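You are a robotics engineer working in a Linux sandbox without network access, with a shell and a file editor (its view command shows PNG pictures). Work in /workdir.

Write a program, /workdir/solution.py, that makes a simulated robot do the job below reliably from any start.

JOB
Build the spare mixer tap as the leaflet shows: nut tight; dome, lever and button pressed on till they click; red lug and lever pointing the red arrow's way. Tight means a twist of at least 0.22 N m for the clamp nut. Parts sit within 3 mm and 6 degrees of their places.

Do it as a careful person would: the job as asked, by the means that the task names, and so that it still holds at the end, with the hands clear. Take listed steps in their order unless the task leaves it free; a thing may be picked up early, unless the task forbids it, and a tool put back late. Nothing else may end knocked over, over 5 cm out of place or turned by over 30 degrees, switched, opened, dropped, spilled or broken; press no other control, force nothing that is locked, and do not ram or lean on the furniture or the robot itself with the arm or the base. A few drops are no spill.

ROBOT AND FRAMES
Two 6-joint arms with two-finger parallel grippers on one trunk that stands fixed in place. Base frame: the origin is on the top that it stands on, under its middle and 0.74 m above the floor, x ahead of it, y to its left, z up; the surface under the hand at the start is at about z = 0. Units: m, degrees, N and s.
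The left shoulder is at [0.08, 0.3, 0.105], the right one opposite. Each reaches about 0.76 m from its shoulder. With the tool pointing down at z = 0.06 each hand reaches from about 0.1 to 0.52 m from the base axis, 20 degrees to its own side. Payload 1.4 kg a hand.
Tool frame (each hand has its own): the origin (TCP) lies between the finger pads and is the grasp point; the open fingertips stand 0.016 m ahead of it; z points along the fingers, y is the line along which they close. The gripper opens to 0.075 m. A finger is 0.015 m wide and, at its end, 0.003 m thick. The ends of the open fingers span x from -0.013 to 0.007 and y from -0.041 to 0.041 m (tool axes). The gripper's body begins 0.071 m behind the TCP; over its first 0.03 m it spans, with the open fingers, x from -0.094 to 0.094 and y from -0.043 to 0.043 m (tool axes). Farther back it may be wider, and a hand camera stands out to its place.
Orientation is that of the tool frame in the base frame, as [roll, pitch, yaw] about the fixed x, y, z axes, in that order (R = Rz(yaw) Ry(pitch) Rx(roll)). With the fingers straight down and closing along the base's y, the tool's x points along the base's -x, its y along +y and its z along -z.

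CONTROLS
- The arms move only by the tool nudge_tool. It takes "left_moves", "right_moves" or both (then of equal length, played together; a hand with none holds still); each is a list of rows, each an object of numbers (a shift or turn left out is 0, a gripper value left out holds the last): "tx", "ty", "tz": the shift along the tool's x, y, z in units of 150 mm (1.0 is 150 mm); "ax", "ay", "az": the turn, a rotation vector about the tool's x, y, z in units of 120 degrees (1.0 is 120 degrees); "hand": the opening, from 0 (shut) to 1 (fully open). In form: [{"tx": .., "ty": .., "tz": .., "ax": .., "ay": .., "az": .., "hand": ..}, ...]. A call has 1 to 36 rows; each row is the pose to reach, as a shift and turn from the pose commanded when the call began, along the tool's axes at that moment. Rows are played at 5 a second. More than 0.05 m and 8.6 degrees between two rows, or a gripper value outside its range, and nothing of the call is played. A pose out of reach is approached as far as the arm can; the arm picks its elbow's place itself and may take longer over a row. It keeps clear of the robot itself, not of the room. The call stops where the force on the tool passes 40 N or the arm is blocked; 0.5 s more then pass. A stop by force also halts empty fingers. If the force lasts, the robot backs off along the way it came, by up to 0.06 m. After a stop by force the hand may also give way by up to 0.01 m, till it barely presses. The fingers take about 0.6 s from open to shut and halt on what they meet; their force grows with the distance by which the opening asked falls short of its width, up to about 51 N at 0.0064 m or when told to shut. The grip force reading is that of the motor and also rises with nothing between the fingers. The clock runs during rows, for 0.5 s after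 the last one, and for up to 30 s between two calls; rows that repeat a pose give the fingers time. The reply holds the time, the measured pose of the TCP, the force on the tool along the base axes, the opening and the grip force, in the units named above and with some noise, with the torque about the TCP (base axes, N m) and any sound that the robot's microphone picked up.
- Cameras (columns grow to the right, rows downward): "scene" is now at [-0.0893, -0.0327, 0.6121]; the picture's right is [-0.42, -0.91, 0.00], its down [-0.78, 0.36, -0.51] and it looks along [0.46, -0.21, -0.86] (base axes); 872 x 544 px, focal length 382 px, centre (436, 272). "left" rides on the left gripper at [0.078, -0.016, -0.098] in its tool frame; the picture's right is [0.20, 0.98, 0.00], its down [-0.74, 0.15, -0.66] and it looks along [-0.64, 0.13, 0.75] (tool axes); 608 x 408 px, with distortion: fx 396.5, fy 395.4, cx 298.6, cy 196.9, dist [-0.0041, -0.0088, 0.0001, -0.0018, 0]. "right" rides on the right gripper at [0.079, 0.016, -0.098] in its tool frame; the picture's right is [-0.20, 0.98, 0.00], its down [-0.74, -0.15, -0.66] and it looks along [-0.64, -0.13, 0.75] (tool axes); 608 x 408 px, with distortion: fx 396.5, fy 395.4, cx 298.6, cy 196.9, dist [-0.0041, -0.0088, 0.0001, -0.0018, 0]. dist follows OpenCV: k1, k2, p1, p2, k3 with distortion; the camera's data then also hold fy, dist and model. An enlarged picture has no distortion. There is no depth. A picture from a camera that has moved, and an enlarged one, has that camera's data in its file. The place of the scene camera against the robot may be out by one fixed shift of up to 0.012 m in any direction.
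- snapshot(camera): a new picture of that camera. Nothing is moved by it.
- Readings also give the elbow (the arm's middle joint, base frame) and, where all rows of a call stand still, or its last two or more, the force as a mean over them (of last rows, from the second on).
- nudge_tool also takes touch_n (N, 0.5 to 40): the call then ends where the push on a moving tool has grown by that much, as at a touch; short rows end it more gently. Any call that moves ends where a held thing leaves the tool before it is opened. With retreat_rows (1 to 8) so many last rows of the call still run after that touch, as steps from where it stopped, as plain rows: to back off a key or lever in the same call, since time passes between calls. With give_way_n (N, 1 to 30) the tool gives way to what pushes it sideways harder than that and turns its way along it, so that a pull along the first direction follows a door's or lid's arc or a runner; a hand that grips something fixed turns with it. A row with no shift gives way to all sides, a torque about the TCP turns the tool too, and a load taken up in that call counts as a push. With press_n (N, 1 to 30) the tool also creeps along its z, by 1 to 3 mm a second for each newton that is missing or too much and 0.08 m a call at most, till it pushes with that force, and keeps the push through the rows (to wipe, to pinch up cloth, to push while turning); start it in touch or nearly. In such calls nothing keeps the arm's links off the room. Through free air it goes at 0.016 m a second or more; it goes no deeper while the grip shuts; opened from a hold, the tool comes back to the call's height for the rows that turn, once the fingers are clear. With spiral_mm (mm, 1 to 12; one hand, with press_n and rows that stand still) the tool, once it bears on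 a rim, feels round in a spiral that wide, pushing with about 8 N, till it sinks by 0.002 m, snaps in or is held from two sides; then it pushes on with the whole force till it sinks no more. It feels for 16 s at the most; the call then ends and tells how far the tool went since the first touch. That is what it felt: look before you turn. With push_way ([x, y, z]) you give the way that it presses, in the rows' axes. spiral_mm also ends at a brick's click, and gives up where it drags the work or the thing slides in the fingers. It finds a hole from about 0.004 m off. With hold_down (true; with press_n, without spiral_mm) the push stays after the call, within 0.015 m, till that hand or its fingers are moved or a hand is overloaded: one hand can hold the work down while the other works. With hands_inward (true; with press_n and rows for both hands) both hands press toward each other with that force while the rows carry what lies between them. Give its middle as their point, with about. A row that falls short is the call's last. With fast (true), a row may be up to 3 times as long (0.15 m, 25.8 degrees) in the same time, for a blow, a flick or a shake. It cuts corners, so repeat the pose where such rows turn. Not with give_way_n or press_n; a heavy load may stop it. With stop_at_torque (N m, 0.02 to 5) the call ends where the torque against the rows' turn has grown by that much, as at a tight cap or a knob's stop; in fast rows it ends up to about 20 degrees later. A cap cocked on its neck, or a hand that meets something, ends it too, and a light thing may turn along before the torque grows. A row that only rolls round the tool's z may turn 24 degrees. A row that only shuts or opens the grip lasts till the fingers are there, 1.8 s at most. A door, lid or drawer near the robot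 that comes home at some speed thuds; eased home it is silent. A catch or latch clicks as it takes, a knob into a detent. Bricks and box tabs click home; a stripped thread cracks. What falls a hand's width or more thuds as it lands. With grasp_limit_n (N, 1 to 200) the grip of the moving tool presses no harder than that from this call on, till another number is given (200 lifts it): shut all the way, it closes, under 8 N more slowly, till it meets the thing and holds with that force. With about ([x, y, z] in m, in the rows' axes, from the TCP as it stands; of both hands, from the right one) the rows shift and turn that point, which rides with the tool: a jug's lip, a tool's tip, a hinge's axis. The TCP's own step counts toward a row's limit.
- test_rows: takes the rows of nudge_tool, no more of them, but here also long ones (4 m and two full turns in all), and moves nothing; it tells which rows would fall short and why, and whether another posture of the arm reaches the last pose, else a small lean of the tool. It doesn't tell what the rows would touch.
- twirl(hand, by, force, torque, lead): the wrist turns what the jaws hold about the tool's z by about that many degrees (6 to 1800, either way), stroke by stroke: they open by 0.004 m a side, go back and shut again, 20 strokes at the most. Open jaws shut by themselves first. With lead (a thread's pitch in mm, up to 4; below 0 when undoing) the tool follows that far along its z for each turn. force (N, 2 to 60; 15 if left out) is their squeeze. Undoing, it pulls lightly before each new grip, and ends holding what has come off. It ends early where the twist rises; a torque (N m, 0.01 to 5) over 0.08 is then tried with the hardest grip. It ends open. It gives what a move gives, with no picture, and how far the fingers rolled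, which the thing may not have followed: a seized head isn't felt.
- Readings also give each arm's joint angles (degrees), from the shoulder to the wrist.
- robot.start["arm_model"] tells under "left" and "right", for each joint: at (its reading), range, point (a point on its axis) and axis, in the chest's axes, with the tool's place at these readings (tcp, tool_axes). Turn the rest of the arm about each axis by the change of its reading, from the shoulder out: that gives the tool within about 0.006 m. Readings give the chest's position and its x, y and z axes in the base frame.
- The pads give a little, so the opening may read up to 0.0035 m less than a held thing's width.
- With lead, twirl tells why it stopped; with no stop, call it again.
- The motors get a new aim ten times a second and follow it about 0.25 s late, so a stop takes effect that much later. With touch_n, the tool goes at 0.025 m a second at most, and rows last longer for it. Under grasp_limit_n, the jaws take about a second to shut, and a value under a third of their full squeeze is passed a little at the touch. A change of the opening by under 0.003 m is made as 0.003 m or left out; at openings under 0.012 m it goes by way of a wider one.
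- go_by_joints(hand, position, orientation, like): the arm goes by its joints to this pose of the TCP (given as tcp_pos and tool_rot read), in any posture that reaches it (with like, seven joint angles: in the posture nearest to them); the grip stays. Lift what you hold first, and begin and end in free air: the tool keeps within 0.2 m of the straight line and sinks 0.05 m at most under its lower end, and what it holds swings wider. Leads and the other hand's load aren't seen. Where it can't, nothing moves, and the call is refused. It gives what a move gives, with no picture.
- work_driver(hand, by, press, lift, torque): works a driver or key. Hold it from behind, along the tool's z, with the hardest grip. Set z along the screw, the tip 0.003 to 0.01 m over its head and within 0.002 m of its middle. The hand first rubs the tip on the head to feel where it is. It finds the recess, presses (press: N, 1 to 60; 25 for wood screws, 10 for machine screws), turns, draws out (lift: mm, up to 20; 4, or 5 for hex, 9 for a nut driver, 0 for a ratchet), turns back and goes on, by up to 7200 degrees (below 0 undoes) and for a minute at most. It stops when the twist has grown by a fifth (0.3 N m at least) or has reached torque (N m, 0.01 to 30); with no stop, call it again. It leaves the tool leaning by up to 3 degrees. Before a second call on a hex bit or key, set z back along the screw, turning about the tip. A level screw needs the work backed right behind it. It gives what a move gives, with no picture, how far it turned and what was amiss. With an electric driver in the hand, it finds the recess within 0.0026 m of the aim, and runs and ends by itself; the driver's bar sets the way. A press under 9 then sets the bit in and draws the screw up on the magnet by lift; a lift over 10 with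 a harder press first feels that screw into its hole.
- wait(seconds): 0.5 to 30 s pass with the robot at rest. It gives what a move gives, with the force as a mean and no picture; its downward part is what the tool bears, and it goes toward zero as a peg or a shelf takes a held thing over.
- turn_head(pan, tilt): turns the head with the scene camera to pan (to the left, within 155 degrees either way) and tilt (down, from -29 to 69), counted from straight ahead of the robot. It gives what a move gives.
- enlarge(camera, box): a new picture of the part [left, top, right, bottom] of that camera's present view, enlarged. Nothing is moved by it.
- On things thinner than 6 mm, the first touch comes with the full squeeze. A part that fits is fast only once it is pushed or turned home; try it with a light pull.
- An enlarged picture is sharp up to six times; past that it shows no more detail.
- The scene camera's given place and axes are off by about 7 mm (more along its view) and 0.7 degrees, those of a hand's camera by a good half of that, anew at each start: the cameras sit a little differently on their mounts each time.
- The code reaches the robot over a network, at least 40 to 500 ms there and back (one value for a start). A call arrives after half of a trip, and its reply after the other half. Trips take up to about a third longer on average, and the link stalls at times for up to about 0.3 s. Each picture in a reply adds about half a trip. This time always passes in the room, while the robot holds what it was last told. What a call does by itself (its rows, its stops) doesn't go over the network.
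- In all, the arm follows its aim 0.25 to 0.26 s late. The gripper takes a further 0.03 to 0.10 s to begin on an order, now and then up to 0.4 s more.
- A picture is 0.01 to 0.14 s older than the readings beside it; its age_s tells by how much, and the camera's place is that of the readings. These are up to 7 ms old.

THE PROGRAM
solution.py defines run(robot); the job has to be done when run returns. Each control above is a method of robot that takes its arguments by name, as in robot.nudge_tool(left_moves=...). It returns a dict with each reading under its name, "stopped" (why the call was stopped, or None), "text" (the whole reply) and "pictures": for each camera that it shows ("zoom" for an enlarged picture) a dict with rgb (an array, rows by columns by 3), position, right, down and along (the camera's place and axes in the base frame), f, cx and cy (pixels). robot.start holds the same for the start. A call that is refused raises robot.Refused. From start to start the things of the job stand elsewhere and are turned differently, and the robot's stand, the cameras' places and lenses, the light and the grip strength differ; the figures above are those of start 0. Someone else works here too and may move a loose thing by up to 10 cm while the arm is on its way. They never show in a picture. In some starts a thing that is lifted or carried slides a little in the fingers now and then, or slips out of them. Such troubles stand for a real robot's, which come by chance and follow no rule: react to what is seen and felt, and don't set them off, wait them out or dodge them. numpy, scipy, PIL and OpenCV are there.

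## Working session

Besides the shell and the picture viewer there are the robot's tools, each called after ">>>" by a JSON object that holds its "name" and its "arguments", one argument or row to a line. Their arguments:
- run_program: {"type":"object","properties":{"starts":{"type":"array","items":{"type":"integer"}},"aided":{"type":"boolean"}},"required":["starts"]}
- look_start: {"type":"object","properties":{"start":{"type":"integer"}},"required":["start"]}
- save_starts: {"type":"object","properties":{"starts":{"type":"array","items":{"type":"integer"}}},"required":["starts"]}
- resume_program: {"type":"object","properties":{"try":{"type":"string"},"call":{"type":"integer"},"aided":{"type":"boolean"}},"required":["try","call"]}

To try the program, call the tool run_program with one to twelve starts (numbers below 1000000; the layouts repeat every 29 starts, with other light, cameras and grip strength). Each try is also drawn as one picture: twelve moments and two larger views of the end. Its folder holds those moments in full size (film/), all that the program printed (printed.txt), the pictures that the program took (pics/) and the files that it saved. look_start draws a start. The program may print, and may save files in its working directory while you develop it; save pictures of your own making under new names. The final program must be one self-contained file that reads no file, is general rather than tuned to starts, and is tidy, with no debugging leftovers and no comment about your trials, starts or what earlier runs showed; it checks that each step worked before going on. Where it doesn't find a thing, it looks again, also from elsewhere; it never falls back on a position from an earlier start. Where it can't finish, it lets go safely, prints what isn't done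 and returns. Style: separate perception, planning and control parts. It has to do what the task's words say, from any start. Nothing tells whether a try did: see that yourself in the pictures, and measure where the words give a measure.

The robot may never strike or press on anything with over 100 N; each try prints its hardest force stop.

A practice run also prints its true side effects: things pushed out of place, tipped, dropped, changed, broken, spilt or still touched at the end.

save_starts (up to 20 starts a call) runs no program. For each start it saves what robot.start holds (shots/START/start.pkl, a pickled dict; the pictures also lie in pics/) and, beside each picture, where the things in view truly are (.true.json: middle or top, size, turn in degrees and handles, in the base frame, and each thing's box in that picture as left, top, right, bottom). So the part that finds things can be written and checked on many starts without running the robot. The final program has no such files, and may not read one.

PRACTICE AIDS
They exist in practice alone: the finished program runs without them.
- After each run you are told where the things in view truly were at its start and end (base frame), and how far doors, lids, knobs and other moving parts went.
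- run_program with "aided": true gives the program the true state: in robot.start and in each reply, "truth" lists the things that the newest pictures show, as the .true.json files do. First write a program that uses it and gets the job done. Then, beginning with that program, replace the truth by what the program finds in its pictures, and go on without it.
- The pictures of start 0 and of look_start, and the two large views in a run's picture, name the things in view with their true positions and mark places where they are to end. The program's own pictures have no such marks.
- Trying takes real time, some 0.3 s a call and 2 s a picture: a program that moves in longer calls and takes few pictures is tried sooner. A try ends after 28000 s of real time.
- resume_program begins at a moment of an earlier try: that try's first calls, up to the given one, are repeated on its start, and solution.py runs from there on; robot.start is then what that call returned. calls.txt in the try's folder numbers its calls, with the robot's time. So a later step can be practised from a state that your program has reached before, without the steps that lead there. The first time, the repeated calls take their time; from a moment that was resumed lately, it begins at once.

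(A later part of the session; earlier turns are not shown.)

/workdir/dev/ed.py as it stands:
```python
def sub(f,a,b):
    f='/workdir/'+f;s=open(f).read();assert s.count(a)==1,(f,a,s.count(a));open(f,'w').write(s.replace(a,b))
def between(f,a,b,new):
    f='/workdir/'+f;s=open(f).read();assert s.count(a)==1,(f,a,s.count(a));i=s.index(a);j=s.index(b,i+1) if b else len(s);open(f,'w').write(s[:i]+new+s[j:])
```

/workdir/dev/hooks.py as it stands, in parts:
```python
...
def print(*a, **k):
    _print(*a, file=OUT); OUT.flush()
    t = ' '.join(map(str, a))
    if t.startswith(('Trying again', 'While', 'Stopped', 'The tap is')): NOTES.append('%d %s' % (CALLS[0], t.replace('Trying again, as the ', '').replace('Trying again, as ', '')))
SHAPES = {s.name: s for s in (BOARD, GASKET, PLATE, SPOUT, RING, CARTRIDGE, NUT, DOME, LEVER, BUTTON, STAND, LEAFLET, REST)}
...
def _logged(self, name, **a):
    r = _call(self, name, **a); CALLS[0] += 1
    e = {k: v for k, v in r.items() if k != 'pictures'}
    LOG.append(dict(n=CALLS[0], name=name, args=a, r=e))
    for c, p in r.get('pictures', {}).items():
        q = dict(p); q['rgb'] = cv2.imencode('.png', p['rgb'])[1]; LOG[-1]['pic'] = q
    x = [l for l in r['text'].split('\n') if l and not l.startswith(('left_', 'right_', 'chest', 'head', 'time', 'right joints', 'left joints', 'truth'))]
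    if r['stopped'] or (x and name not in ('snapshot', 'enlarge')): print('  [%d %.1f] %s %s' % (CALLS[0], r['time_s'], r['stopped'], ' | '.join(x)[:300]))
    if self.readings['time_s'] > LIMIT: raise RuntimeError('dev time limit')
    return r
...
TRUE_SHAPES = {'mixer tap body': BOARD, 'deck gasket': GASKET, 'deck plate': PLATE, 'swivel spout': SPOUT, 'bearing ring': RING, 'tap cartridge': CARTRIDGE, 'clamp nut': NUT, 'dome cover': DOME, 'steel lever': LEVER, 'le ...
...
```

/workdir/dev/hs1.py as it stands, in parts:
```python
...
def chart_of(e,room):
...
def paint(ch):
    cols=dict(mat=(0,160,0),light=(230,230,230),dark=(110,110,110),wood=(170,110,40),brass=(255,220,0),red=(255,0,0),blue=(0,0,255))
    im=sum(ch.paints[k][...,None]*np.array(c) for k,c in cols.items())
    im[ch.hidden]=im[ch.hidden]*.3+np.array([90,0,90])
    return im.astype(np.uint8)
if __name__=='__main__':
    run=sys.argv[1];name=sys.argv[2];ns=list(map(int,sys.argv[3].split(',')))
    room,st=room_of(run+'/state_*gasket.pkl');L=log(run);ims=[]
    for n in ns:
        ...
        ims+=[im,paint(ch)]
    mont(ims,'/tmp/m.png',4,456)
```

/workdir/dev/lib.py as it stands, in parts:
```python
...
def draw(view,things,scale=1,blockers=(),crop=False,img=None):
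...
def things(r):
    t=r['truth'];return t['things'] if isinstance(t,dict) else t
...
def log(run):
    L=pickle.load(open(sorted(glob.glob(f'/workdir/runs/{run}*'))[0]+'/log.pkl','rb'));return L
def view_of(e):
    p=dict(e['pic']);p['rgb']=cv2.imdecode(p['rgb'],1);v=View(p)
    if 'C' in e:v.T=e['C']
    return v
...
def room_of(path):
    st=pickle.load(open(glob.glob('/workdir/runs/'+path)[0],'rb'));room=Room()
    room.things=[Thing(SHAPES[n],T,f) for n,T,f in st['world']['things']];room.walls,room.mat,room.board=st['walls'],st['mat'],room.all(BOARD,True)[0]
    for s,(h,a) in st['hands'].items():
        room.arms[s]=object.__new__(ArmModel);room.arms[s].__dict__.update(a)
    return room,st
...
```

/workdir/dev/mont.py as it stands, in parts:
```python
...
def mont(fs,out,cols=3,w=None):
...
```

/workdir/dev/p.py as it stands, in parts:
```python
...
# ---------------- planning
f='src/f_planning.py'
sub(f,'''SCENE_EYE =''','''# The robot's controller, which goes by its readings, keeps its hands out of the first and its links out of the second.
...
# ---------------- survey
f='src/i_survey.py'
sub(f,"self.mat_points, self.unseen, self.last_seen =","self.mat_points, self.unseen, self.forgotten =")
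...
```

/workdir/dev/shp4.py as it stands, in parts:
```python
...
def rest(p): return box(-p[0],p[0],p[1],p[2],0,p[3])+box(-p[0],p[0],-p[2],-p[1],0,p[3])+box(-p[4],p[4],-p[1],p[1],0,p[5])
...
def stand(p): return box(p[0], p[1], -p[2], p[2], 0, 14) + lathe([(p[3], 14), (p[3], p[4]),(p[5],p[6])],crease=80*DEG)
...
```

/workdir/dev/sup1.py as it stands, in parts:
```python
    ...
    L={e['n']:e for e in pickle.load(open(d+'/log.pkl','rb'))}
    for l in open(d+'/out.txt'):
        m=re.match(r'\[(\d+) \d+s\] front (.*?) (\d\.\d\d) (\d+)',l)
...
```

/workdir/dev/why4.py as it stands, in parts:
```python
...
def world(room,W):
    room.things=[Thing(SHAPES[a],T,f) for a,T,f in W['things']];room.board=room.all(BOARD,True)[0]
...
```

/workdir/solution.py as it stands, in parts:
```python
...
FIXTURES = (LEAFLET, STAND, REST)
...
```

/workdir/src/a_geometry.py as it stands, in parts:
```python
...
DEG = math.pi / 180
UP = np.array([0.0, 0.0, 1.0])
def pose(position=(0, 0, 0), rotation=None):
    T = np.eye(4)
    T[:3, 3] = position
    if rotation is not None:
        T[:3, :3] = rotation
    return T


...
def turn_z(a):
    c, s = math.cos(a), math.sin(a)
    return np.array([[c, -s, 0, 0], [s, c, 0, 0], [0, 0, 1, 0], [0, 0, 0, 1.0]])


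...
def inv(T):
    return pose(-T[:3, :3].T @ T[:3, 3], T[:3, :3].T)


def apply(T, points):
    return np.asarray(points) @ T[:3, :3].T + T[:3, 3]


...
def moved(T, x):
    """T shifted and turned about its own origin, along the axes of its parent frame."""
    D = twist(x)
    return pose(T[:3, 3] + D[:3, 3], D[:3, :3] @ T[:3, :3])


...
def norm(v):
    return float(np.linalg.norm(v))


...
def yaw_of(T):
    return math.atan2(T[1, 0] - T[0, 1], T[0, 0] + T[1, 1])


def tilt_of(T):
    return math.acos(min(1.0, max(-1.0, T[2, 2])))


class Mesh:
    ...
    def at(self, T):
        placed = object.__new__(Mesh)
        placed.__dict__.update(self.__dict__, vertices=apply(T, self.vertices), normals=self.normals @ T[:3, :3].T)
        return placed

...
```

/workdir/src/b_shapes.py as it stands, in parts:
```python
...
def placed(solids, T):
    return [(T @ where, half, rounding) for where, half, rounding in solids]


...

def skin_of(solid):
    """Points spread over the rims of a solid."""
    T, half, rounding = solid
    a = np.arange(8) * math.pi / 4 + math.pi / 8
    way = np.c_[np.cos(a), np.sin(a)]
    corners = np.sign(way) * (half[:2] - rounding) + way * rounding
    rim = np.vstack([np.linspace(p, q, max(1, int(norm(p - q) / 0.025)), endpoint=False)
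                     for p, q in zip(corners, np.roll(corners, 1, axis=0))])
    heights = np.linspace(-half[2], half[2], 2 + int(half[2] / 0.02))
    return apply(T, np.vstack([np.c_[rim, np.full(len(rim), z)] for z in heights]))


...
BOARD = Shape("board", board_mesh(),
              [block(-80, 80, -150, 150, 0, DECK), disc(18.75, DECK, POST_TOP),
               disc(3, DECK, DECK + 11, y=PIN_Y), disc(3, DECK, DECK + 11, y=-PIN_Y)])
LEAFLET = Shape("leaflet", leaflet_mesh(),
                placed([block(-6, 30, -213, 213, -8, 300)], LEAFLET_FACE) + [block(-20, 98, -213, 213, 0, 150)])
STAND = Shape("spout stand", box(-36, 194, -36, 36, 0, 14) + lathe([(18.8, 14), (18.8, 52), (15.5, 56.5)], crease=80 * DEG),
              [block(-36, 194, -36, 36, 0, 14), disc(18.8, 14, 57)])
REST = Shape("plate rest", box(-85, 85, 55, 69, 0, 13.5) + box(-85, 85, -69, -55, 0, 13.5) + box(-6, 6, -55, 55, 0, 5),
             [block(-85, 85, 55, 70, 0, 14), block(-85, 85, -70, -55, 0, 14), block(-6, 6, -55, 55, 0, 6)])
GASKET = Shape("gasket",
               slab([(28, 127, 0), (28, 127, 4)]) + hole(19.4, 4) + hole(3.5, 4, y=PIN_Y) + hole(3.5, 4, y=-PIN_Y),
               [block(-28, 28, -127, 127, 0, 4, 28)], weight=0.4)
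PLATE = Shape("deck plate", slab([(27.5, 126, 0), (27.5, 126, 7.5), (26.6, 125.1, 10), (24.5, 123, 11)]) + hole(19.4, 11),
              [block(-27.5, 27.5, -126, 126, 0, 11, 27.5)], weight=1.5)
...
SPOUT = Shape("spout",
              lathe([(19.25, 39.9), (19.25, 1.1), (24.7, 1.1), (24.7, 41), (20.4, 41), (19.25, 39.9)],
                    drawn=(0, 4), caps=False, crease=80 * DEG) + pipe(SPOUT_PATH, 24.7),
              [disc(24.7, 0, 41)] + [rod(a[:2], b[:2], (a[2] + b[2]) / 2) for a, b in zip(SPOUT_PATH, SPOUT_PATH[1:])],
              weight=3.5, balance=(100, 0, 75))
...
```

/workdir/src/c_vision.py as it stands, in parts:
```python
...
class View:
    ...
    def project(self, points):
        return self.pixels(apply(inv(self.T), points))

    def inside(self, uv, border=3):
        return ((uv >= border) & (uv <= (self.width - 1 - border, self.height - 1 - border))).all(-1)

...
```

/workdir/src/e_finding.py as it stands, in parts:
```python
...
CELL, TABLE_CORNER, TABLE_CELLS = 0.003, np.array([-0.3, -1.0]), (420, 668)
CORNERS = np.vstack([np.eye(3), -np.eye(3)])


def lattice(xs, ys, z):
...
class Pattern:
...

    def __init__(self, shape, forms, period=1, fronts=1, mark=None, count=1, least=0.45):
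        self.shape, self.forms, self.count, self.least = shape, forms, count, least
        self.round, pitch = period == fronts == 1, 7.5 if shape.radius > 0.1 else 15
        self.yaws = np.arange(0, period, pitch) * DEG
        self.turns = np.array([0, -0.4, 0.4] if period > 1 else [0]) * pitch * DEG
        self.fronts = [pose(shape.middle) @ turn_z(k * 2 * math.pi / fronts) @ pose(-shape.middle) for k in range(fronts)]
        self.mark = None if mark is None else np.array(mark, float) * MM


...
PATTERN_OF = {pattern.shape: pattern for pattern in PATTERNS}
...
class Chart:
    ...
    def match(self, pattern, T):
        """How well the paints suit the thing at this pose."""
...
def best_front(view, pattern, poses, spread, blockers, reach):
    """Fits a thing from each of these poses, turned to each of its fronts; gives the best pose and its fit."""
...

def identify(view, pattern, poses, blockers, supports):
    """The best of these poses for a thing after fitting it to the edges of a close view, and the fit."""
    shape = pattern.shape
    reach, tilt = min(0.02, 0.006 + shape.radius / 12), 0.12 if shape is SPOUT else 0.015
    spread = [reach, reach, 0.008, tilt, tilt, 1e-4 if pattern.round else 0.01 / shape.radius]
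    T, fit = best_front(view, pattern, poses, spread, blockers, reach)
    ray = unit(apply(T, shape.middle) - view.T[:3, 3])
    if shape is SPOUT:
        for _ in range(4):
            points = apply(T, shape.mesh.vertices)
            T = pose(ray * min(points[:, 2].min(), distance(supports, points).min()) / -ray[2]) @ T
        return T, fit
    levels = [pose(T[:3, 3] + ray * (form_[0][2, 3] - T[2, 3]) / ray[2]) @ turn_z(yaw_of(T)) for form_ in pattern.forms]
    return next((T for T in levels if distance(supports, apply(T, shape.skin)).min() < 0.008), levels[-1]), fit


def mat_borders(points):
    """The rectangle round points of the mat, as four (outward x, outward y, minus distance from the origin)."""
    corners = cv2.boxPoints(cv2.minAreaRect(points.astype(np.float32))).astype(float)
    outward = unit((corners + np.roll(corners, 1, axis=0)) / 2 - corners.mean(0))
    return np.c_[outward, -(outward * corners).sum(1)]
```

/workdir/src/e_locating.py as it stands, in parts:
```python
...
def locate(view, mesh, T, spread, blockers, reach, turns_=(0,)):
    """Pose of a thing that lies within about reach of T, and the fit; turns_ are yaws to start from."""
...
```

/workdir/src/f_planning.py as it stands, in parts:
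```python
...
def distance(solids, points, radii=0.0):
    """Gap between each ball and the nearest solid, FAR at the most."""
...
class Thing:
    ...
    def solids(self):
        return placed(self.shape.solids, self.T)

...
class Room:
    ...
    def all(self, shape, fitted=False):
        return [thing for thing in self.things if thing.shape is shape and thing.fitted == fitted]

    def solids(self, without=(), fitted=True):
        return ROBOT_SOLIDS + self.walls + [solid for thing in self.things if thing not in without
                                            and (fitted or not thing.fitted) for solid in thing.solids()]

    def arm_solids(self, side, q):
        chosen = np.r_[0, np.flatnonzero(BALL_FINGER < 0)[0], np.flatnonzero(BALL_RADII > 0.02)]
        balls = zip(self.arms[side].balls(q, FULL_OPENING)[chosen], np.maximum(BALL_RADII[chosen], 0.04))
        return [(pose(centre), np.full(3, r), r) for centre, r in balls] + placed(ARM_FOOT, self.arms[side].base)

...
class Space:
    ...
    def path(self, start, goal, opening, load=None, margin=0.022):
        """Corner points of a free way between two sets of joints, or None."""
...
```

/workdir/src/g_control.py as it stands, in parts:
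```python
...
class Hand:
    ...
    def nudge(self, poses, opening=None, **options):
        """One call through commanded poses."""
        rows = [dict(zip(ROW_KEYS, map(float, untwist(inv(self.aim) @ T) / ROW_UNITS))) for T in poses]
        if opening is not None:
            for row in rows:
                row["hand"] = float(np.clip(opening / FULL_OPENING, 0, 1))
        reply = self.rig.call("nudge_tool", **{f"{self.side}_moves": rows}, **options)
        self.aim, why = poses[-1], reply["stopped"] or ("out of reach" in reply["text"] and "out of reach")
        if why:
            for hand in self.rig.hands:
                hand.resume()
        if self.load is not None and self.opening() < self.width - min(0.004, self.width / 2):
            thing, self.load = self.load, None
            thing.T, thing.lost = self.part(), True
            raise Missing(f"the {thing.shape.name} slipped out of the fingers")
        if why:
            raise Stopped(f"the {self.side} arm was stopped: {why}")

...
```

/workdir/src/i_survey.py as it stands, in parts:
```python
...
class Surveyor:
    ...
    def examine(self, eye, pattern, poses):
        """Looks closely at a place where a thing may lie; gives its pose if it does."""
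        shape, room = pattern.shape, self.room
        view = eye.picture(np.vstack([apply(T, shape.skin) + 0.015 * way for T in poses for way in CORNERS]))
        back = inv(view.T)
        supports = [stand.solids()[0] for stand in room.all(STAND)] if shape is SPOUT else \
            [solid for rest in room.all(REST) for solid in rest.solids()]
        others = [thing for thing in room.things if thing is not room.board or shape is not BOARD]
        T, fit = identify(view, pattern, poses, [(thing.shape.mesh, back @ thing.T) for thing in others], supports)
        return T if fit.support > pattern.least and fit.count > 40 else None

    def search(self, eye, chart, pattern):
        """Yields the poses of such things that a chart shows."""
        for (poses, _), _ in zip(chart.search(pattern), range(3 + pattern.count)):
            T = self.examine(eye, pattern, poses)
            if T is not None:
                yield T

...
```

```bash
cd /workdir; python - <<'EOF'
import sys; sys.path.insert(0,'dev')
from ed import *
between('src/e_finding.py','def identify(view','def mat_borders','''def shake(view, shape, T, fit, blockers, reach):
    """Tries a poor fit again from other attitudes, as a fallen part may lie askew; gives the best pose and its fit."""
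    chance, middle = np.random.default_rng(0), pose(shape.middle)
    mesh, found = shape.mesh.at(inv(middle)), (T, fit)
    for _ in range(20):
        if not 0.2 < found[1].support < 0.68:
            break
        start = moved(found[0] @ middle, np.r_[0, 0, 0, chance.normal(0, 7 * DEG, 3)])
        other, trial = locate(view, mesh, start, [0.015] * 3 + [0.2] * 3, blockers, reach)
        if trial.count * trial.support > 1.05 * found[1].count * found[1].support:
            found = other @ inv(middle), trial
    return found if found[1].support > max(0.55, fit.support + 0.1) else (T, fit)


def grounded(shape, T, eye, supports):
    """The pose near T, along the line of sight, at which a thing rests on the mat or on one of these solids."""
    middle = apply(T, shape.middle)
    if tilt_of(T) < 2.5 * DEG:
        T = pose(middle) @ turn_z(yaw_of(T)) @ pose(-shape.middle)
    drops = np.arange(-0.05, 0.03, 0.0005)
    shifts = np.outer(drops, (middle - eye) / (eye - middle)[2])
    supports = [(where, half - (0.003, 0.003, 0), max(0, rounding - 0.003)) for where, half, rounding in supports]
    points, under = apply(T, shape.mesh.vertices) + shifts[:, None], np.vstack([-UP, *map(skin_of, supports)])
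    gaps = np.min([points[..., 2].min(1), distance(supports, points).min(1),
                   distance(placed(shape.solids, T), under - shifts[:, None]).min(1)], axis=0)
    return pose(shifts[np.argmin((drops / 0.006) ** 2 + np.minimum(gaps / 0.0005, 3.5) ** 2)]) @ T


def identify(view, pattern, poses, blockers, supports):
    """The best of these poses for a thing after fitting it to the edges of a close view, and the fit."""
    shape = pattern.shape
    reach, tilt = min(0.02, 0.006 + shape.radius / 12), 0.12 if shape is SPOUT else 0.015
    spread = [reach, reach, 0.008, tilt, tilt, 1e-4 if pattern.round else 0.01 / shape.radius]
    T, fit = best_front(view, pattern, poses, spread, blockers, reach)
    if shape in FIXTURES:
        ray = apply(T, shape.middle) - view.T[:3, 3]
        return pose(T[:3, 3] - ray * T[2, 3] / ray[2]) @ turn_z(yaw_of(T)), fit
    T, fit = shake(view, shape, T, fit, blockers, reach)
    return grounded(shape, T, view.T[:3, 3], supports), fit


''')
sub('src/e_finding.py','CORNERS = np.vstack([np.eye(3), -np.eye(3)])\n','CORNERS = np.vstack([np.eye(3), -np.eye(3)])\nFIXTURES = (BOARD, LEAFLET, STAND, REST)\n')
sub('src/e_finding.py','count=1, least=0.45)','count=1, least=0.5)')
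sub('src/i_survey.py','''        supports = [stand.solids()[0] for stand in room.all(STAND)] if shape is SPOUT else \\
            [solid for rest in room.all(REST) for solid in rest.solids()]
        others = [thing for thing in room.things if thing is not room.board or shape is not BOARD]
        T, fit = identify(view, pattern, poses, [(thing.shape.mesh, back @ thing.T) for thing in others], supports)
''','''        others = [thing for thing in room.things if thing is not room.board or shape is not BOARD]
        blockers = view.fingers + [(thing.shape.mesh, back @ thing.T) for thing in others]
        T, fit = identify(view, pattern, poses, blockers, room.supports())
''')
sub('src/f_planning.py','''    def arm_solids(self, side, q):''','''    def supports(self):
        """The flat solids on which a part may lie."""
        counts = {BOARD: 1, STAND: 1, REST: 3, GASKET: 1, PLATE: 1}
        return [solid for thing in self.things for solid in thing.solids()[:counts.get(thing.shape, 0)]]

    def arm_solids(self, side, q):''')
EOF
cd dev; cat > id1.py <<'EOF'
"""replays examine() on logged zoom pictures: python id1.py run name n0 n1"""
from hs1 import *
from why4 import world
import re
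def replay(run,names,n0=0,n1=9999,show=False):
    room,st=room_of(run+'/state_*gasket.pkl');L={e['n']:e for e in log(run)};ims=[];whole=None
    for l in open(sorted(glob.glob(f'/workdir/runs/{run}*'))[0]+'/out.txt'):
        m=re.match(r'\[(\d+) \d+s\] front (.*?) (\d\.\d\d) (\d+) \[(.*?)\] (-?\d+) (\d+)',l)
        if not m or m[2] not in names or not n0<=int(m[1])<=n1:continue
        n=int(m[1]);e=L[n]
        if e.get('side')!='scene' and L[n-1]['name']=='nudge_tool':continue
        sh=SHAPES[m[2]];pat=PATTERN_OF[sh];w=next(L[k] for k in range(n,0,-1) if L[k]['name']=='snapshot' and 'world' in L[k])
        w=dict(w,world=e['world']);world(room,e['world'])
        ch=chart_of(w,room);p=np.array(m[5].split(),float)/1e3
        c=[ps for (ps,_),_ in zip(ch.search(pat),range(5))]
        if not c:continue
        v=view_of(e);poses=min(c,key=lambda ps:norm(v.project(apply(ps[0],sh.middle))-(v.width/2,v.height/2)))
        t=time.time();T,fit=identify(v,pat,poses,[(x.shape.mesh,inv(v.T)@x.T) for x in room.things],room.supports())
        tr=[t for t in things(w['r']) if TRUE_SHAPES.get(t['name']) is sh]
        mid=apply(T,(.0855,0,.063) if sh is SPOUT else sh.middle);tr=min(tr,key=lambda t:norm(mid-t['centre'])) if tr else None
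        print(run,n,m[2],'was',m[3],'now %.2f'%fit.support,fit.count,(mid*1e3).round(),'z0 %.1f'%(T[2,3]*1e3),'yaw %.0f tilt %.0f'%(yaw_of(T)/DEG,tilt_of(T)/DEG),'| truth',tr and ((np.array(tr['centre'])*1e3).round(),tr['tilt']),'%.1fs'%(time.time()-t))
        ims.append(draw(v,[(sh.mesh,inv(v.T)@T)]))
    if show:mont(ims,'/tmp/m.png',4,436)
if __name__=='__main__':
    replay(sys.argv[1],sys.argv[2].split(','),int(sys.argv[3]),int(sys.argv[4]),True)
EOF
python id1.py 020_start39 'deck plate,gasket' 0 200; python id1.py 020_start41 'deck plate,gasket' 0 200; python id1.py 020_start29 spout 0 260
```

```text
020_start39 12 deck plate was 0.92 now 0.92 362 [227. 493.   8.] z0 2.8 yaw 101 tilt 0 | truth (array([241., 476.,  20.]), 0) 0.3s
020_start39 13 gasket was 0.63 now 0.63 263 [240. 393.  16.] z0 14.2 yaw 102 tilt 0 | truth (array([259., 386.,  16.]), 0) 1.3s
020_start39 105 deck plate was 0.92 now 0.17 71 [310. 413.   5.] z0 -0.2 yaw 146 tilt 0 | truth (array([279., 446.,  20.]), 0) 0.3s
020_start39 133 deck plate was 0.92 now 0.92 384 [268. 464.   6.] z0 0.1 yaw 106 tilt 0 | truth (array([279., 446.,  20.]), 0) 0.3s
020_start39 159 deck plate was 0.92 now 0.92 382 [268. 464.   6.] z0 0.1 yaw 106 tilt 0 | truth (array([279., 446.,  20.]), 0) 0.3s
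020_start39 185 deck plate was 0.93 now 0.21 83 [270. 414.   5.] z0 -0.0 yaw 78 tilt 0 | truth (array([279., 446.,  20.]), 0) 1.4s
020_start41 12 deck plate was 0.89 now 0.89 351 [265. 302.   9.] z0 3.2 yaw 90 tilt 0 | truth (array([248., 299.,  20.]), 0) 0.2s
020_start41 13 gasket was 0.70 now 0.70 290 [259. 203.  16.] z0 14.2 yaw 90 tilt 0 | truth (array([248., 207.,  16.]), 0) 0.2s
020_start41 68 gasket was 0.74 now 0.74 308 [259. 203.  16.] z0 14.2 yaw 90 tilt 0 | truth (array([248., 206.,  16.]), 0) 0.3s
020_start41 87 gasket was 0.88 now 0.88 366 [296. 468.   2.] z0 -0.1 yaw 119 tilt 0 | truth (array([285., 471.,   2.]), 0) 0.3s
020_start41 132 deck plate was 0.88 now 0.88 364 [294. 467.   5.] z0 -0.2 yaw 119 tilt 0 | truth (array([283., 469.,   6.]), 0) 0.3s
020_start29 14 spout was 0.78 now 0.24 82 [ 421. -609.   29.] z0 17.4 yaw 101 tilt 48 | truth (array([ 420., -645.,   23.]), 30) 1.8s
020_start29 151 spout was 0.80 now 0.25 82 [ 405. -601.   26.] z0 24.7 yaw 83 tilt 90 | truth (array([ 420., -645.,   23.]), 30) 2.2s
020_start29 174 spout was 0.36 now 0.79 196 [ 548. -516.   31.] z0 45.2 yaw -27 tilt 94 | truth (array([ 546., -521.,   30.]), 94) 1.6s
020_start29 175 spout was 0.41 now 0.73 177 [ 549. -517.   30.] z0 43.6 yaw -26 tilt 95 | truth (array([ 546., -521.,   30.]), 94) 1.2s
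020_start29 176 spout was 0.21 now 0.21 58 [ 478. -451.   62.] z0 -0.9 yaw 143 tilt 0 | truth (array([ 546., -521.,   30.]), 94) 1.3s
020_start29 177 spout was 0.27 now 0.27 74 [ 629. -589.   29.] z0 24.3 yaw -37 tilt 34 | truth (array([ 546., -521.,   30.]), 94) 2.3s
020_start29 180 spout was 0.32 now 0.25 82 [ 515. -489.   42.] z0 6.6 yaw 130 tilt 18 | truth (array([ 546., -521.,   30.]), 94) 1.8s
020_start29 181 spout was 0.28 now 0.19 50 [ 475. -450.   62.] z0 -1.2 yaw 145 tilt 0 | truth (array([ 546., -521.,   30.]), 94) 0.2s
020_start29 182 spout was 0.22 now 0.22 59 [ 469. -429.   64.] z0 0.1 yaw 142 tilt 3 | truth (array([ 546., -521.,   30.]), 94) 1.3s
020_start29 183 spout was 0.31 now 0.31 84 [ 627. -588.   29.] z0 25.7 yaw -38 tilt 35 | truth (array([ 546., -521.,   30.]), 94) 2.0s
020_start29 186 spout was 0.42 now 0.00 0 [  79. -254.   62.] z0 -1.0 yaw 112 tilt 0 | truth (array([ 546., -521.,   30.]), 94) 0.0s
020_start29 187 spout was 0.28 now 0.71 12 [  86. -276.   27.] z0 19.9 yaw -51 tilt 53 | truth (array([ 546., -521.,   30.]), 94) 1.7s
020_start29 188 spout was 0.24 now 0.25 50 [  77. -254.   24.] z0 25.6 yaw 145 tilt 91 | truth (array([ 546., -521.,   30.]), 94) 1.9s
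020_start29 206 spout was 0.17 now 0.19 30 [ 464. -458.   62.] z0 -0.8 yaw -158 tilt 0 | truth (array([ 546., -521.,   30.]), 94) 0.3s
020_start29 210 spout was 0.07 now 0.13 35 [ 627. -240.   29.] z0 22.6 yaw -86 tilt 49 | truth (array([ 546., -521.,   30.]), 94) 0.8s
020_start29 211 spout was 0.06 now 0.16 36 [ 613. -158.   64.] z0 1.0 yaw -122 tilt 5 | truth (array([ 546., -521.,   30.]), 94) 0.8s
020_start29 212 spout was 0.08 now 0.14 37 [ 585. -292.   28.] z0 23.5 yaw -86 tilt 56 | truth (array([ 546., -521.,   30.]), 94) 0.8s
020_start29 213 spout was 0.22 now 0.14 39 [ 583. -296.   29.] z0 23.8 yaw -86 tilt 55 | truth (array([ 546., -521.,   30.]), 94) 0.8s
020_start29 223 spout was 0.29 now 0.66 52 [ 385. -322.   67.] z0 14.4 yaw 129 tilt 7 | truth (array([ 546., -521.,   30.]), 94) 1.1s
020_start29 224 spout was 0.28 now 0.28 61 [ 465. -435.   42.] z0 6.3 yaw 135 tilt 17 | truth (array([ 546., -521.,   30.]), 94) 1.1s
020_start29 225 spout was 0.36 now 0.32 74 [ 436. -408.   54.] z0 17.3 yaw 138 tilt 17 | truth (array([ 546., -521.,   30.]), 94) 1.1s
020_start29 226 spout was 0.19 now 0.29 62 [ 487. -453.   43.] z0 6.0 yaw 132 tilt 16 | truth (array([ 546., -521.,   30.]), 94) 1.1s
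020_start29 236 spout was 0.24 now 0.40 81 [ 107. -438.   38.] z0 7.8 yaw -114 tilt 20 | truth (array([ 546., -521.,   30.]), 94) 1.5s
020_start29 237 spout was 0.21 now 0.20 47 [ 120. -487.   30.] z0 28.2 yaw 75 tilt 95 | truth (array([ 546., -521.,   30.]), 94) 0.9s
020_start29 238 spout was 0.15 now 0.23 55 [ 211. -438.   62.] z0 -1.1 yaw 78 tilt 0 | truth (array([ 546., -521.,   30.]), 94) 1.4s
020_start29 239 spout was 0.37 now 0.22 54 [ 211. -438.   62.] z0 -1.1 yaw 78 tilt 0 | truth (array([ 546., -521.,   30.]), 94) 1.6s
020_start29 248 spout was 0.30 now 0.72 174 [ 550. -518.   29.] z0 43.3 yaw -26 tilt 95 | truth (array([ 546., -521.,   30.]), 94) 1.2s
020_start29 249 spout was 0.36 now 0.71 172 [ 549. -517.   30.] z0 43.7 yaw -26 tilt 95 | truth (array([ 546., -521.,   30.]), 94) 1.2s
020_start29 250 spout was 0.19 now 0.19 51 [ 477. -450.   64.] z0 1.0 yaw 145 tilt 4 | truth (array([ 546., -521.,   30.]), 94) 0.2s
020_start29 251 spout was 0.28 now 0.28 76 [ 630. -589.   29.] z0 24.3 yaw -36 tilt 34 | truth (array([ 546., -521.,   30.]), 94) 2.3s
020_start29 254 spout was 0.33 now 0.17 48 [ 515. -462.   62.] z0 -0.9 yaw 135 tilt 0 | truth (array([ 546., -521.,   30.]), 94) 0.2s
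020_start29 255 spout was 0.35 now 0.33 90 [ 513. -484.   39.] z0 48.1 yaw 153 tilt 97 | truth (array([ 546., -521.,   30.]), 94) 2.3s
020_start29 256 spout was 0.17 now 0.17 44 [ 517. -465.   62.] z0 -0.8 yaw 136 tilt 0 | truth (array([ 546., -521.,   30.]), 94) 0.2s
020_start29 257 spout was 0.33 now 0.33 87 [ 628. -589.   29.] z0 24.9 yaw -39 tilt 34 | truth (array([ 546., -521.,   30.]), 94) 2.3s
020_start29 260 spout was 0.43 now 0.00 0 [ 108. -297.   62.] z0 -1.0 yaw -60 tilt 0 | truth (array([ 546., -521.,   30.]), 94) 0.0s
```

View /tmp/m.png

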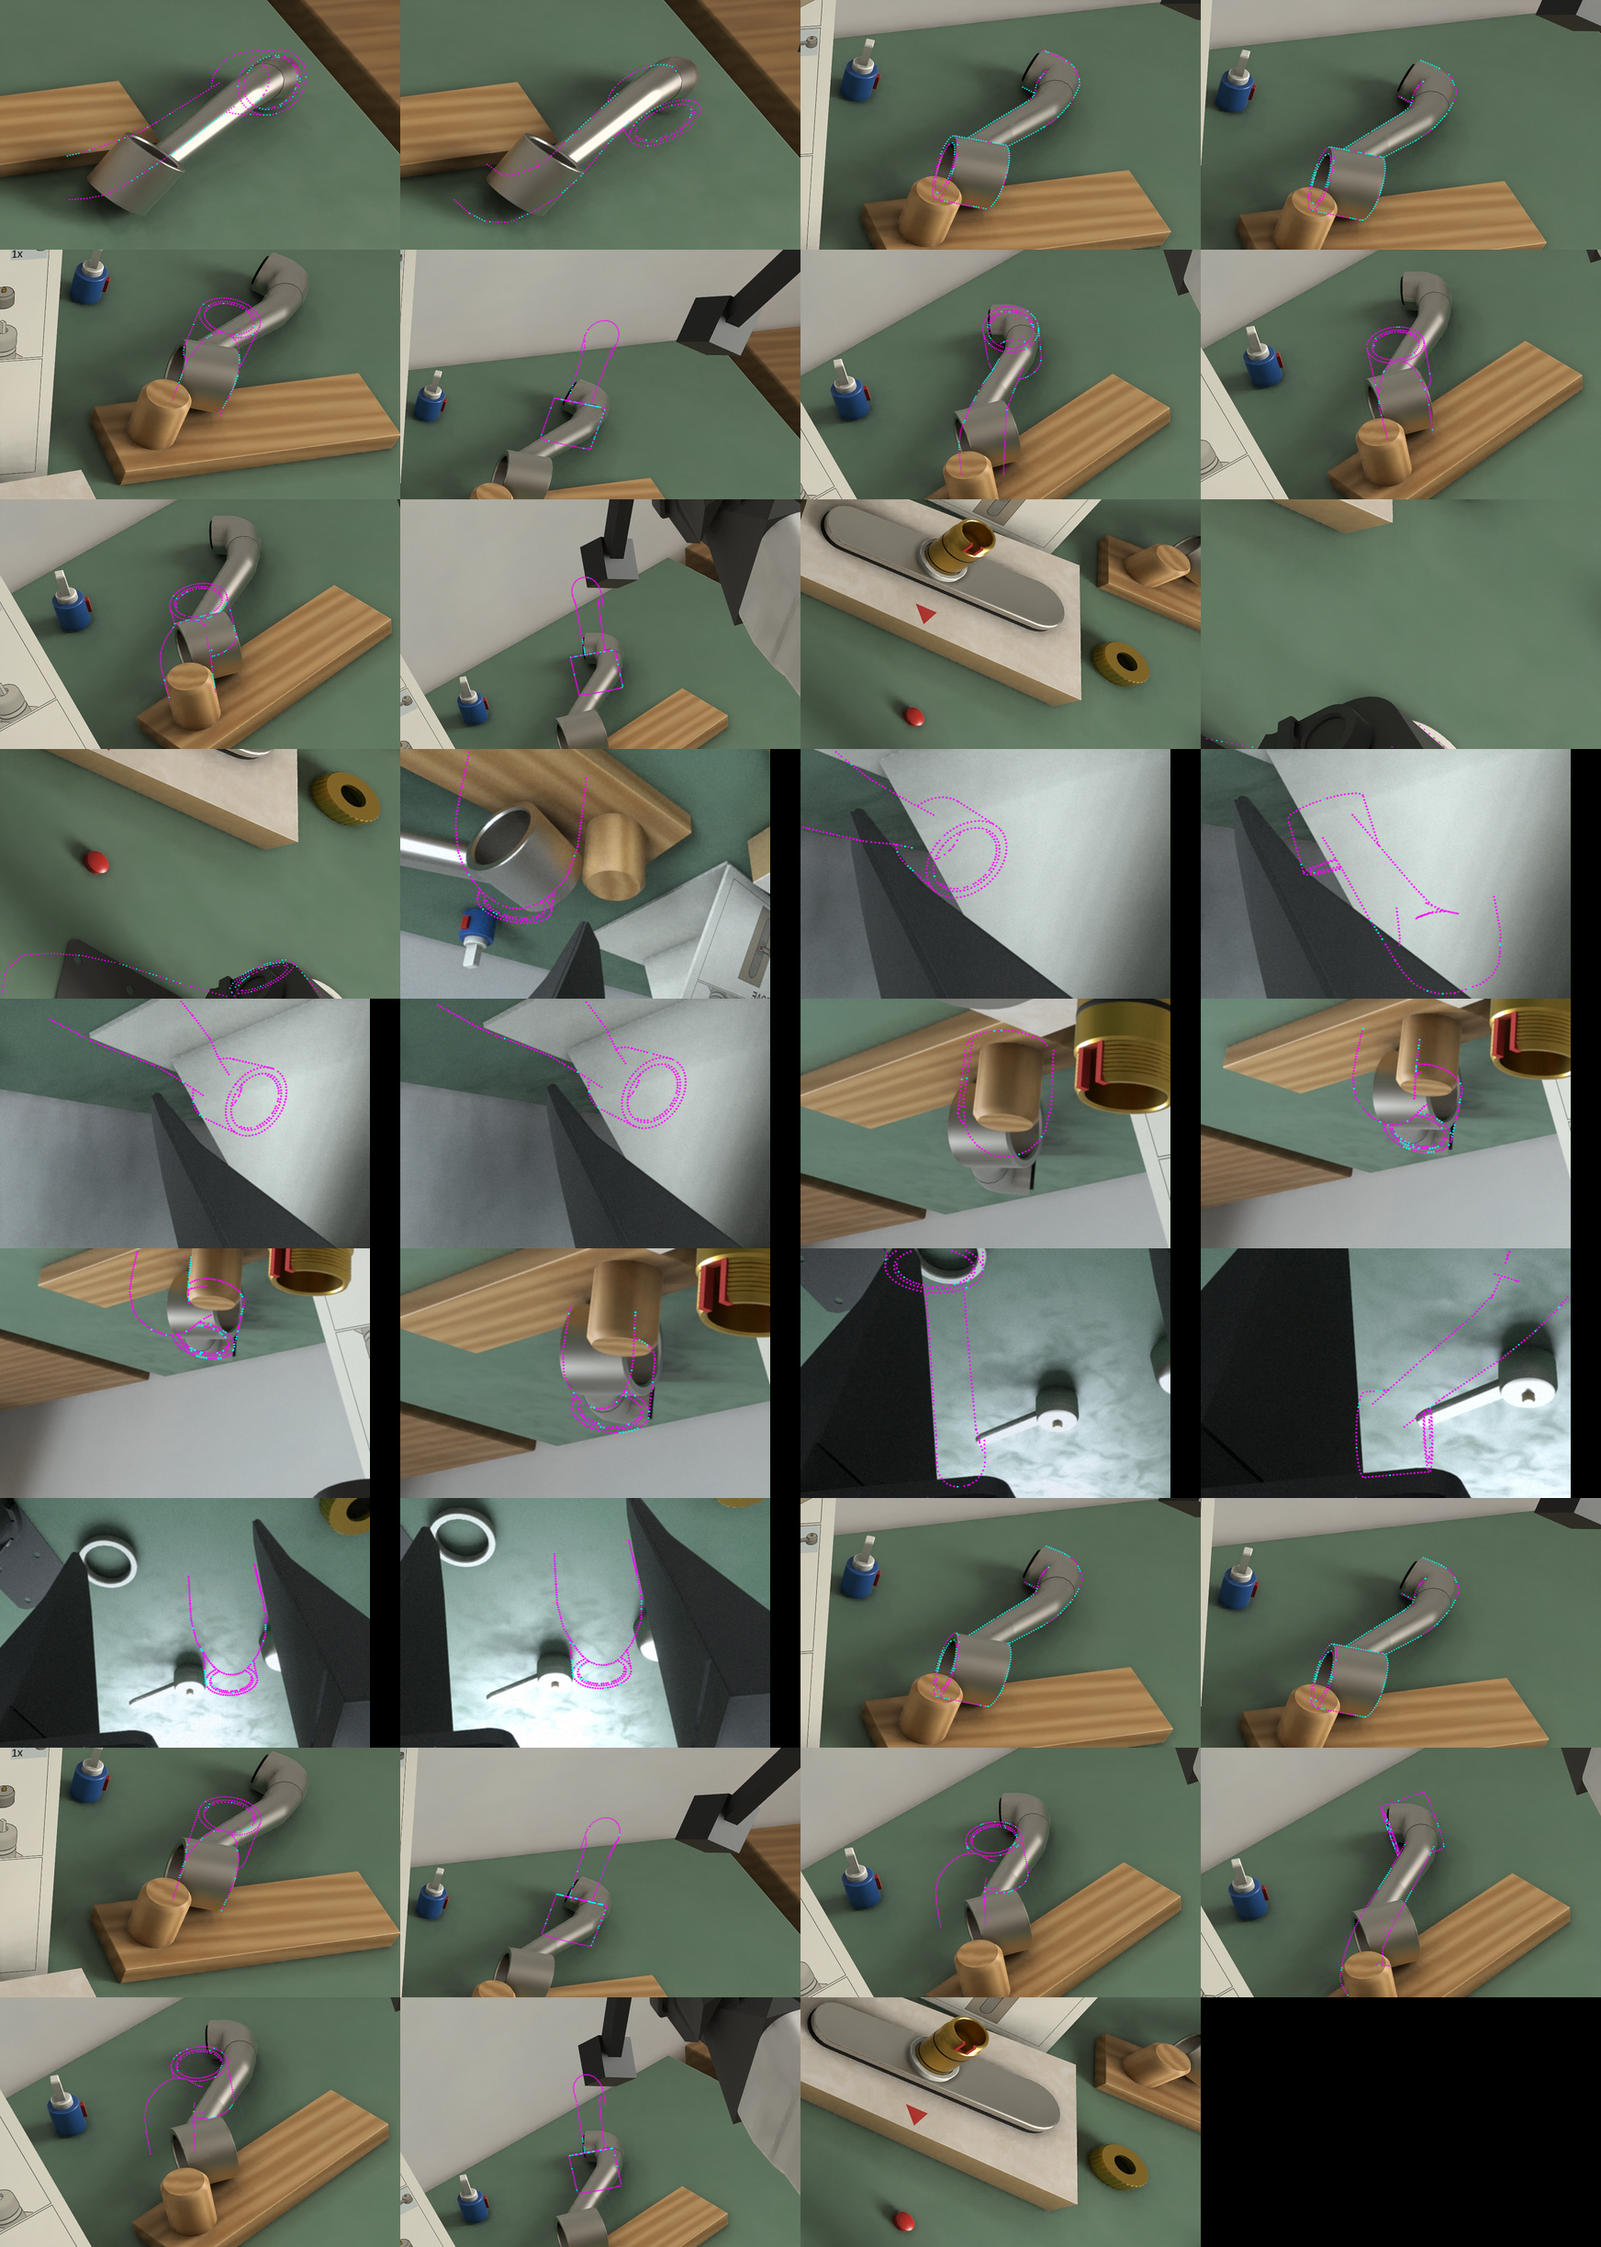

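```bash
cd /workdir; python - <<'EOF'
import sys; sys.path.insert(0,'dev')
from ed import *
sub('src/b_shapes.py','def skin_of(solid):','def skin_of(solid, spacing=0.025):')
sub('src/b_shapes.py','int(norm(p - q) / 0.025)','int(norm(p - q) / spacing)')
sub('src/b_shapes.py','2 + int(half[2] / 0.02))','2 + int(1.25 * half[2] / spacing))')
between('src/e_finding.py','    points, under = apply(T, shape.mesh.vertices)','    return pose(shifts[','''    points = apply(T, np.vstack([skin_of(solid, 0.005) for solid in shape.solids])) + shifts[:, None]
    gaps = np.minimum(points[..., 2], distance(supports, points)).min(1)
''')
sub('src/i_survey.py','''        return T if fit.support > pattern.least and fit.count > 40 else None
''','''        shown = view.inside(view.project(apply(T, shape.skin))).mean()
        return T if fit.support > pattern.least and fit.count > 60 and (shown > 0.6 or shape in FIXTURES) else None
''')
sub('dev/id1.py',"poses=min(c,key=lambda ps:norm(v.project(apply(ps[0],sh.middle))-(v.width/2,v.height/2)))","poses=min(c,key=lambda ps:min(norm(P[:2,3]-p[:2]) for P in ps))")
EOF
cd dev; cat > id2.py <<'EOF'
from id1 import *
import io,contextlib,collections
D=collections.defaultdict(list)
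for d in sorted(glob.glob('/workdir/runs/020_*')):
    f=io.StringIO()
    with contextlib.redirect_stdout(f): replay(os.path.basename(d),sys.argv[1].split(','),0,32)
    print(''.join(l+'\n' for l in f.getvalue().splitlines() if ' was 0.' in l and float(l.split(' was ')[1][:4])>.5),end='')
EOF
python id2.py 'deck plate,spout' | cut -c5-150;python id1.py 020_start39 'deck plate' 30 200
```

```text
start29 12 deck plate was 0.95 now 0.95 380 [243. 161.  19.] z0 13.7 yaw 87 tilt 0 | truth (array([242., 158.,  20.]), 0) 0.3s
start29 14 spout was 0.78 now 0.78 228 [ 422. -640.   23.] z0 13.0 yaw -64 tilt 31 | truth (array([ 420., -645.,   23.]), 30) 1.0s
start33 12 deck plate was 0.89 now 0.89 342 [341. 523.  19.] z0 14.0 yaw 93 tilt 0 | truth (array([328., 508.,  20.]), 0) 0.3s
start33 14 spout was 0.82 now 0.82 259 [ 439. -328.   20.] z0 23.4 yaw -174 tilt 89 | truth (array([ 432., -342.,   21.]), 90) 0.9s
start35 12 deck plate was 0.99 now 0.99 393 [345. 197.  20.] z0 14.0 yaw 94 tilt 0 | truth (array([335., 189.,  20.]), 0) 0.3s
start35 14 spout was 0.79 now 0.79 237 [ 497. -595.   29.] z0 23.2 yaw -24 tilt 33 | truth (array([ 484., -604.,   29.]), 33) 0.8s
start37 12 deck plate was 0.85 now 0.85 337 [264. 393.  19.] z0 13.8 yaw 85 tilt 0 | truth (array([261., 390.,  20.]), 0) 0.2s
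start37 15 spout was 0.85 now 0.85 289 [ 378. -304.   77.] z0 14.1 yaw -91 tilt 0 | truth (array([ 378., -304.,   77.]), 2) 0.9s
start39 12 deck plate was 0.92 now 0.92 362 [221. 484.  19.] z0 13.8 yaw 101 tilt 0 | truth (array([241., 476.,  20.]), 0) 0.3s
start39 14 spout was 0.86 now 0.86 262 [ 328. -141.   30.] z0 11.2 yaw -18 tilt 26 | truth (array([ 348., -149.,   31.]), 25) 1.1s
start40 12 deck plate was 0.94 now 0.94 374 [276. 385.  20.] z0 14.0 yaw 117 tilt 0 | truth (array([272., 383.,  20.]), 0) 0.3s
start40 14 spout was 0.87 now 0.87 292 [ 443. -304.   77.] z0 14.1 yaw -92 tilt 0 | truth (array([ 437., -305.,   77.]), 2) 1.1s
start41 12 deck plate was 0.89 now 0.89 351 [259. 296.  20.] z0 14.2 yaw 90 tilt 0 | truth (array([248., 299.,  20.]), 0) 0.3s
start41 14 spout was 0.91 now 0.91 327 [ 422. -392.   24.] z0 14.1 yaw -179 tilt 31 | truth (array([ 410., -390.,   24.]), 31) 0.9s
start42 12 deck plate was 0.86 now 0.86 344 [300. 569.  19.] z0 14.0 yaw 79 tilt 0 | truth (array([311., 571.,  20.]), 0) 0.3s
start42 14 spout was 0.93 now 0.00 0 [316.  84.  63.] z0 -0.0 yaw 82 tilt 0 | truth (array([528., -77.,  27.]), 32) 0.1s
start45 12 deck plate was 0.85 now 0.85 334 [588. 371.  19.] z0 13.8 yaw 53 tilt 0 | truth (array([590., 375.,  20.]), 0) 0.3s
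start45 14 spout was 0.83 now 0.00 0 [222. -26.  63.] z0 -0.0 yaw -150 tilt 0 | truth (array([461., 133.,  23.]), 30) 0.0s
start48 12 deck plate was 0.89 now 0.89 352 [273. 340.  19.] z0 13.9 yaw 84 tilt 0 | truth (array([277., 345.,  20.]), 0) 0.3s
start48 14 spout was 0.93 now 0.93 304 [ 314. -461.   24.] z0 13.6 yaw -98 tilt 31 | truth (array([ 318., -455.,   23.]), 30) 1.1s
start51 12 deck plate was 0.91 now 0.91 363 [302. 371.  20.] z0 14.1 yaw 77 tilt 0 | truth (array([288., 376.,  20.]), 0) 0.3s
start51 14 spout was 0.92 now 0.92 308 [ 490. -239.   24.] z0 13.5 yaw -171 tilt 31 | truth (array([ 475., -234.,   24.]), 31) 0.9s
start55 12 deck plate was 0.82 now 0.82 326 [231. 407.  20.] z0 14.1 yaw 118 tilt 0 | truth (array([237., 409.,  20.]), 0) 0.3s
start55 14 spout was 0.87 now 0.87 307 [ 427. -304.   30.] z0 9.8 yaw 101 tilt 25 | truth (array([ 439., -302.,   31.]), 25) 0.9s
020_start39 105 deck plate was 0.92 now 0.92 383 [268. 465.   5.] z0 -0.1 yaw 106 tilt 0 | truth (array([279., 446.,  20.]), 0) 0.3s
020_start39 133 deck plate was 0.92 now 0.92 384 [268. 464.   6.] z0 0.1 yaw 106 tilt 0 | truth (array([279., 446.,  20.]), 0) 0.3s
020_start39 159 deck plate was 0.92 now 0.92 382 [268. 464.   6.] z0 0.1 yaw 106 tilt 0 | truth (array([279., 446.,  20.]), 0) 0.3s
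020_start39 185 deck plate was 0.93 now 0.93 386 [268. 465.   5.] z0 -0.1 yaw 106 tilt 0 | truth (array([279., 446.,  20.]), 0) 0.3s
```

```bash
cd /workdir/dev; python - <<'EOF'
from id1 import *
ims=[]
for run,n in (('020_start42',14),('020_start39',105)):
    room,st=room_of(run+'/state_*gasket.pkl');L={e['n']:e for e in log(run)};e=L[n]
    w=next(L[k] for k in range(n,0,-1) if L[k]['name']=='snapshot' and 'world' in L[k]);w=dict(w,world=e['world']);world(room,e['world'])
    ch=chart_of(w,room);print(w['n'],[(t.shape.name,(t.T[:3,3]*1e3).round(),round(yaw_of(t.T)/DEG)) for t in room.things if t.shape in (REST,STAND)],[(t['centre'],t['yaw']) for t in things(w['r']) if t['name']=='plate rest'])
    ims+=[paint(ch),draw(view_of(e),[(t.shape.mesh,inv(e['C'])@t.T) for t in room.things if t.shape in (REST,STAND)])]
mont(ims,'/tmp/m.png',2,700)
EOF
```

```text
8 [('spout stand', array([491., -35.,  -0.]), -69), ('plate rest', array([292., 523.,   0.]), 79)] []
100 [('spout stand', array([ 418., -103.,    0.]), -92)] []
```

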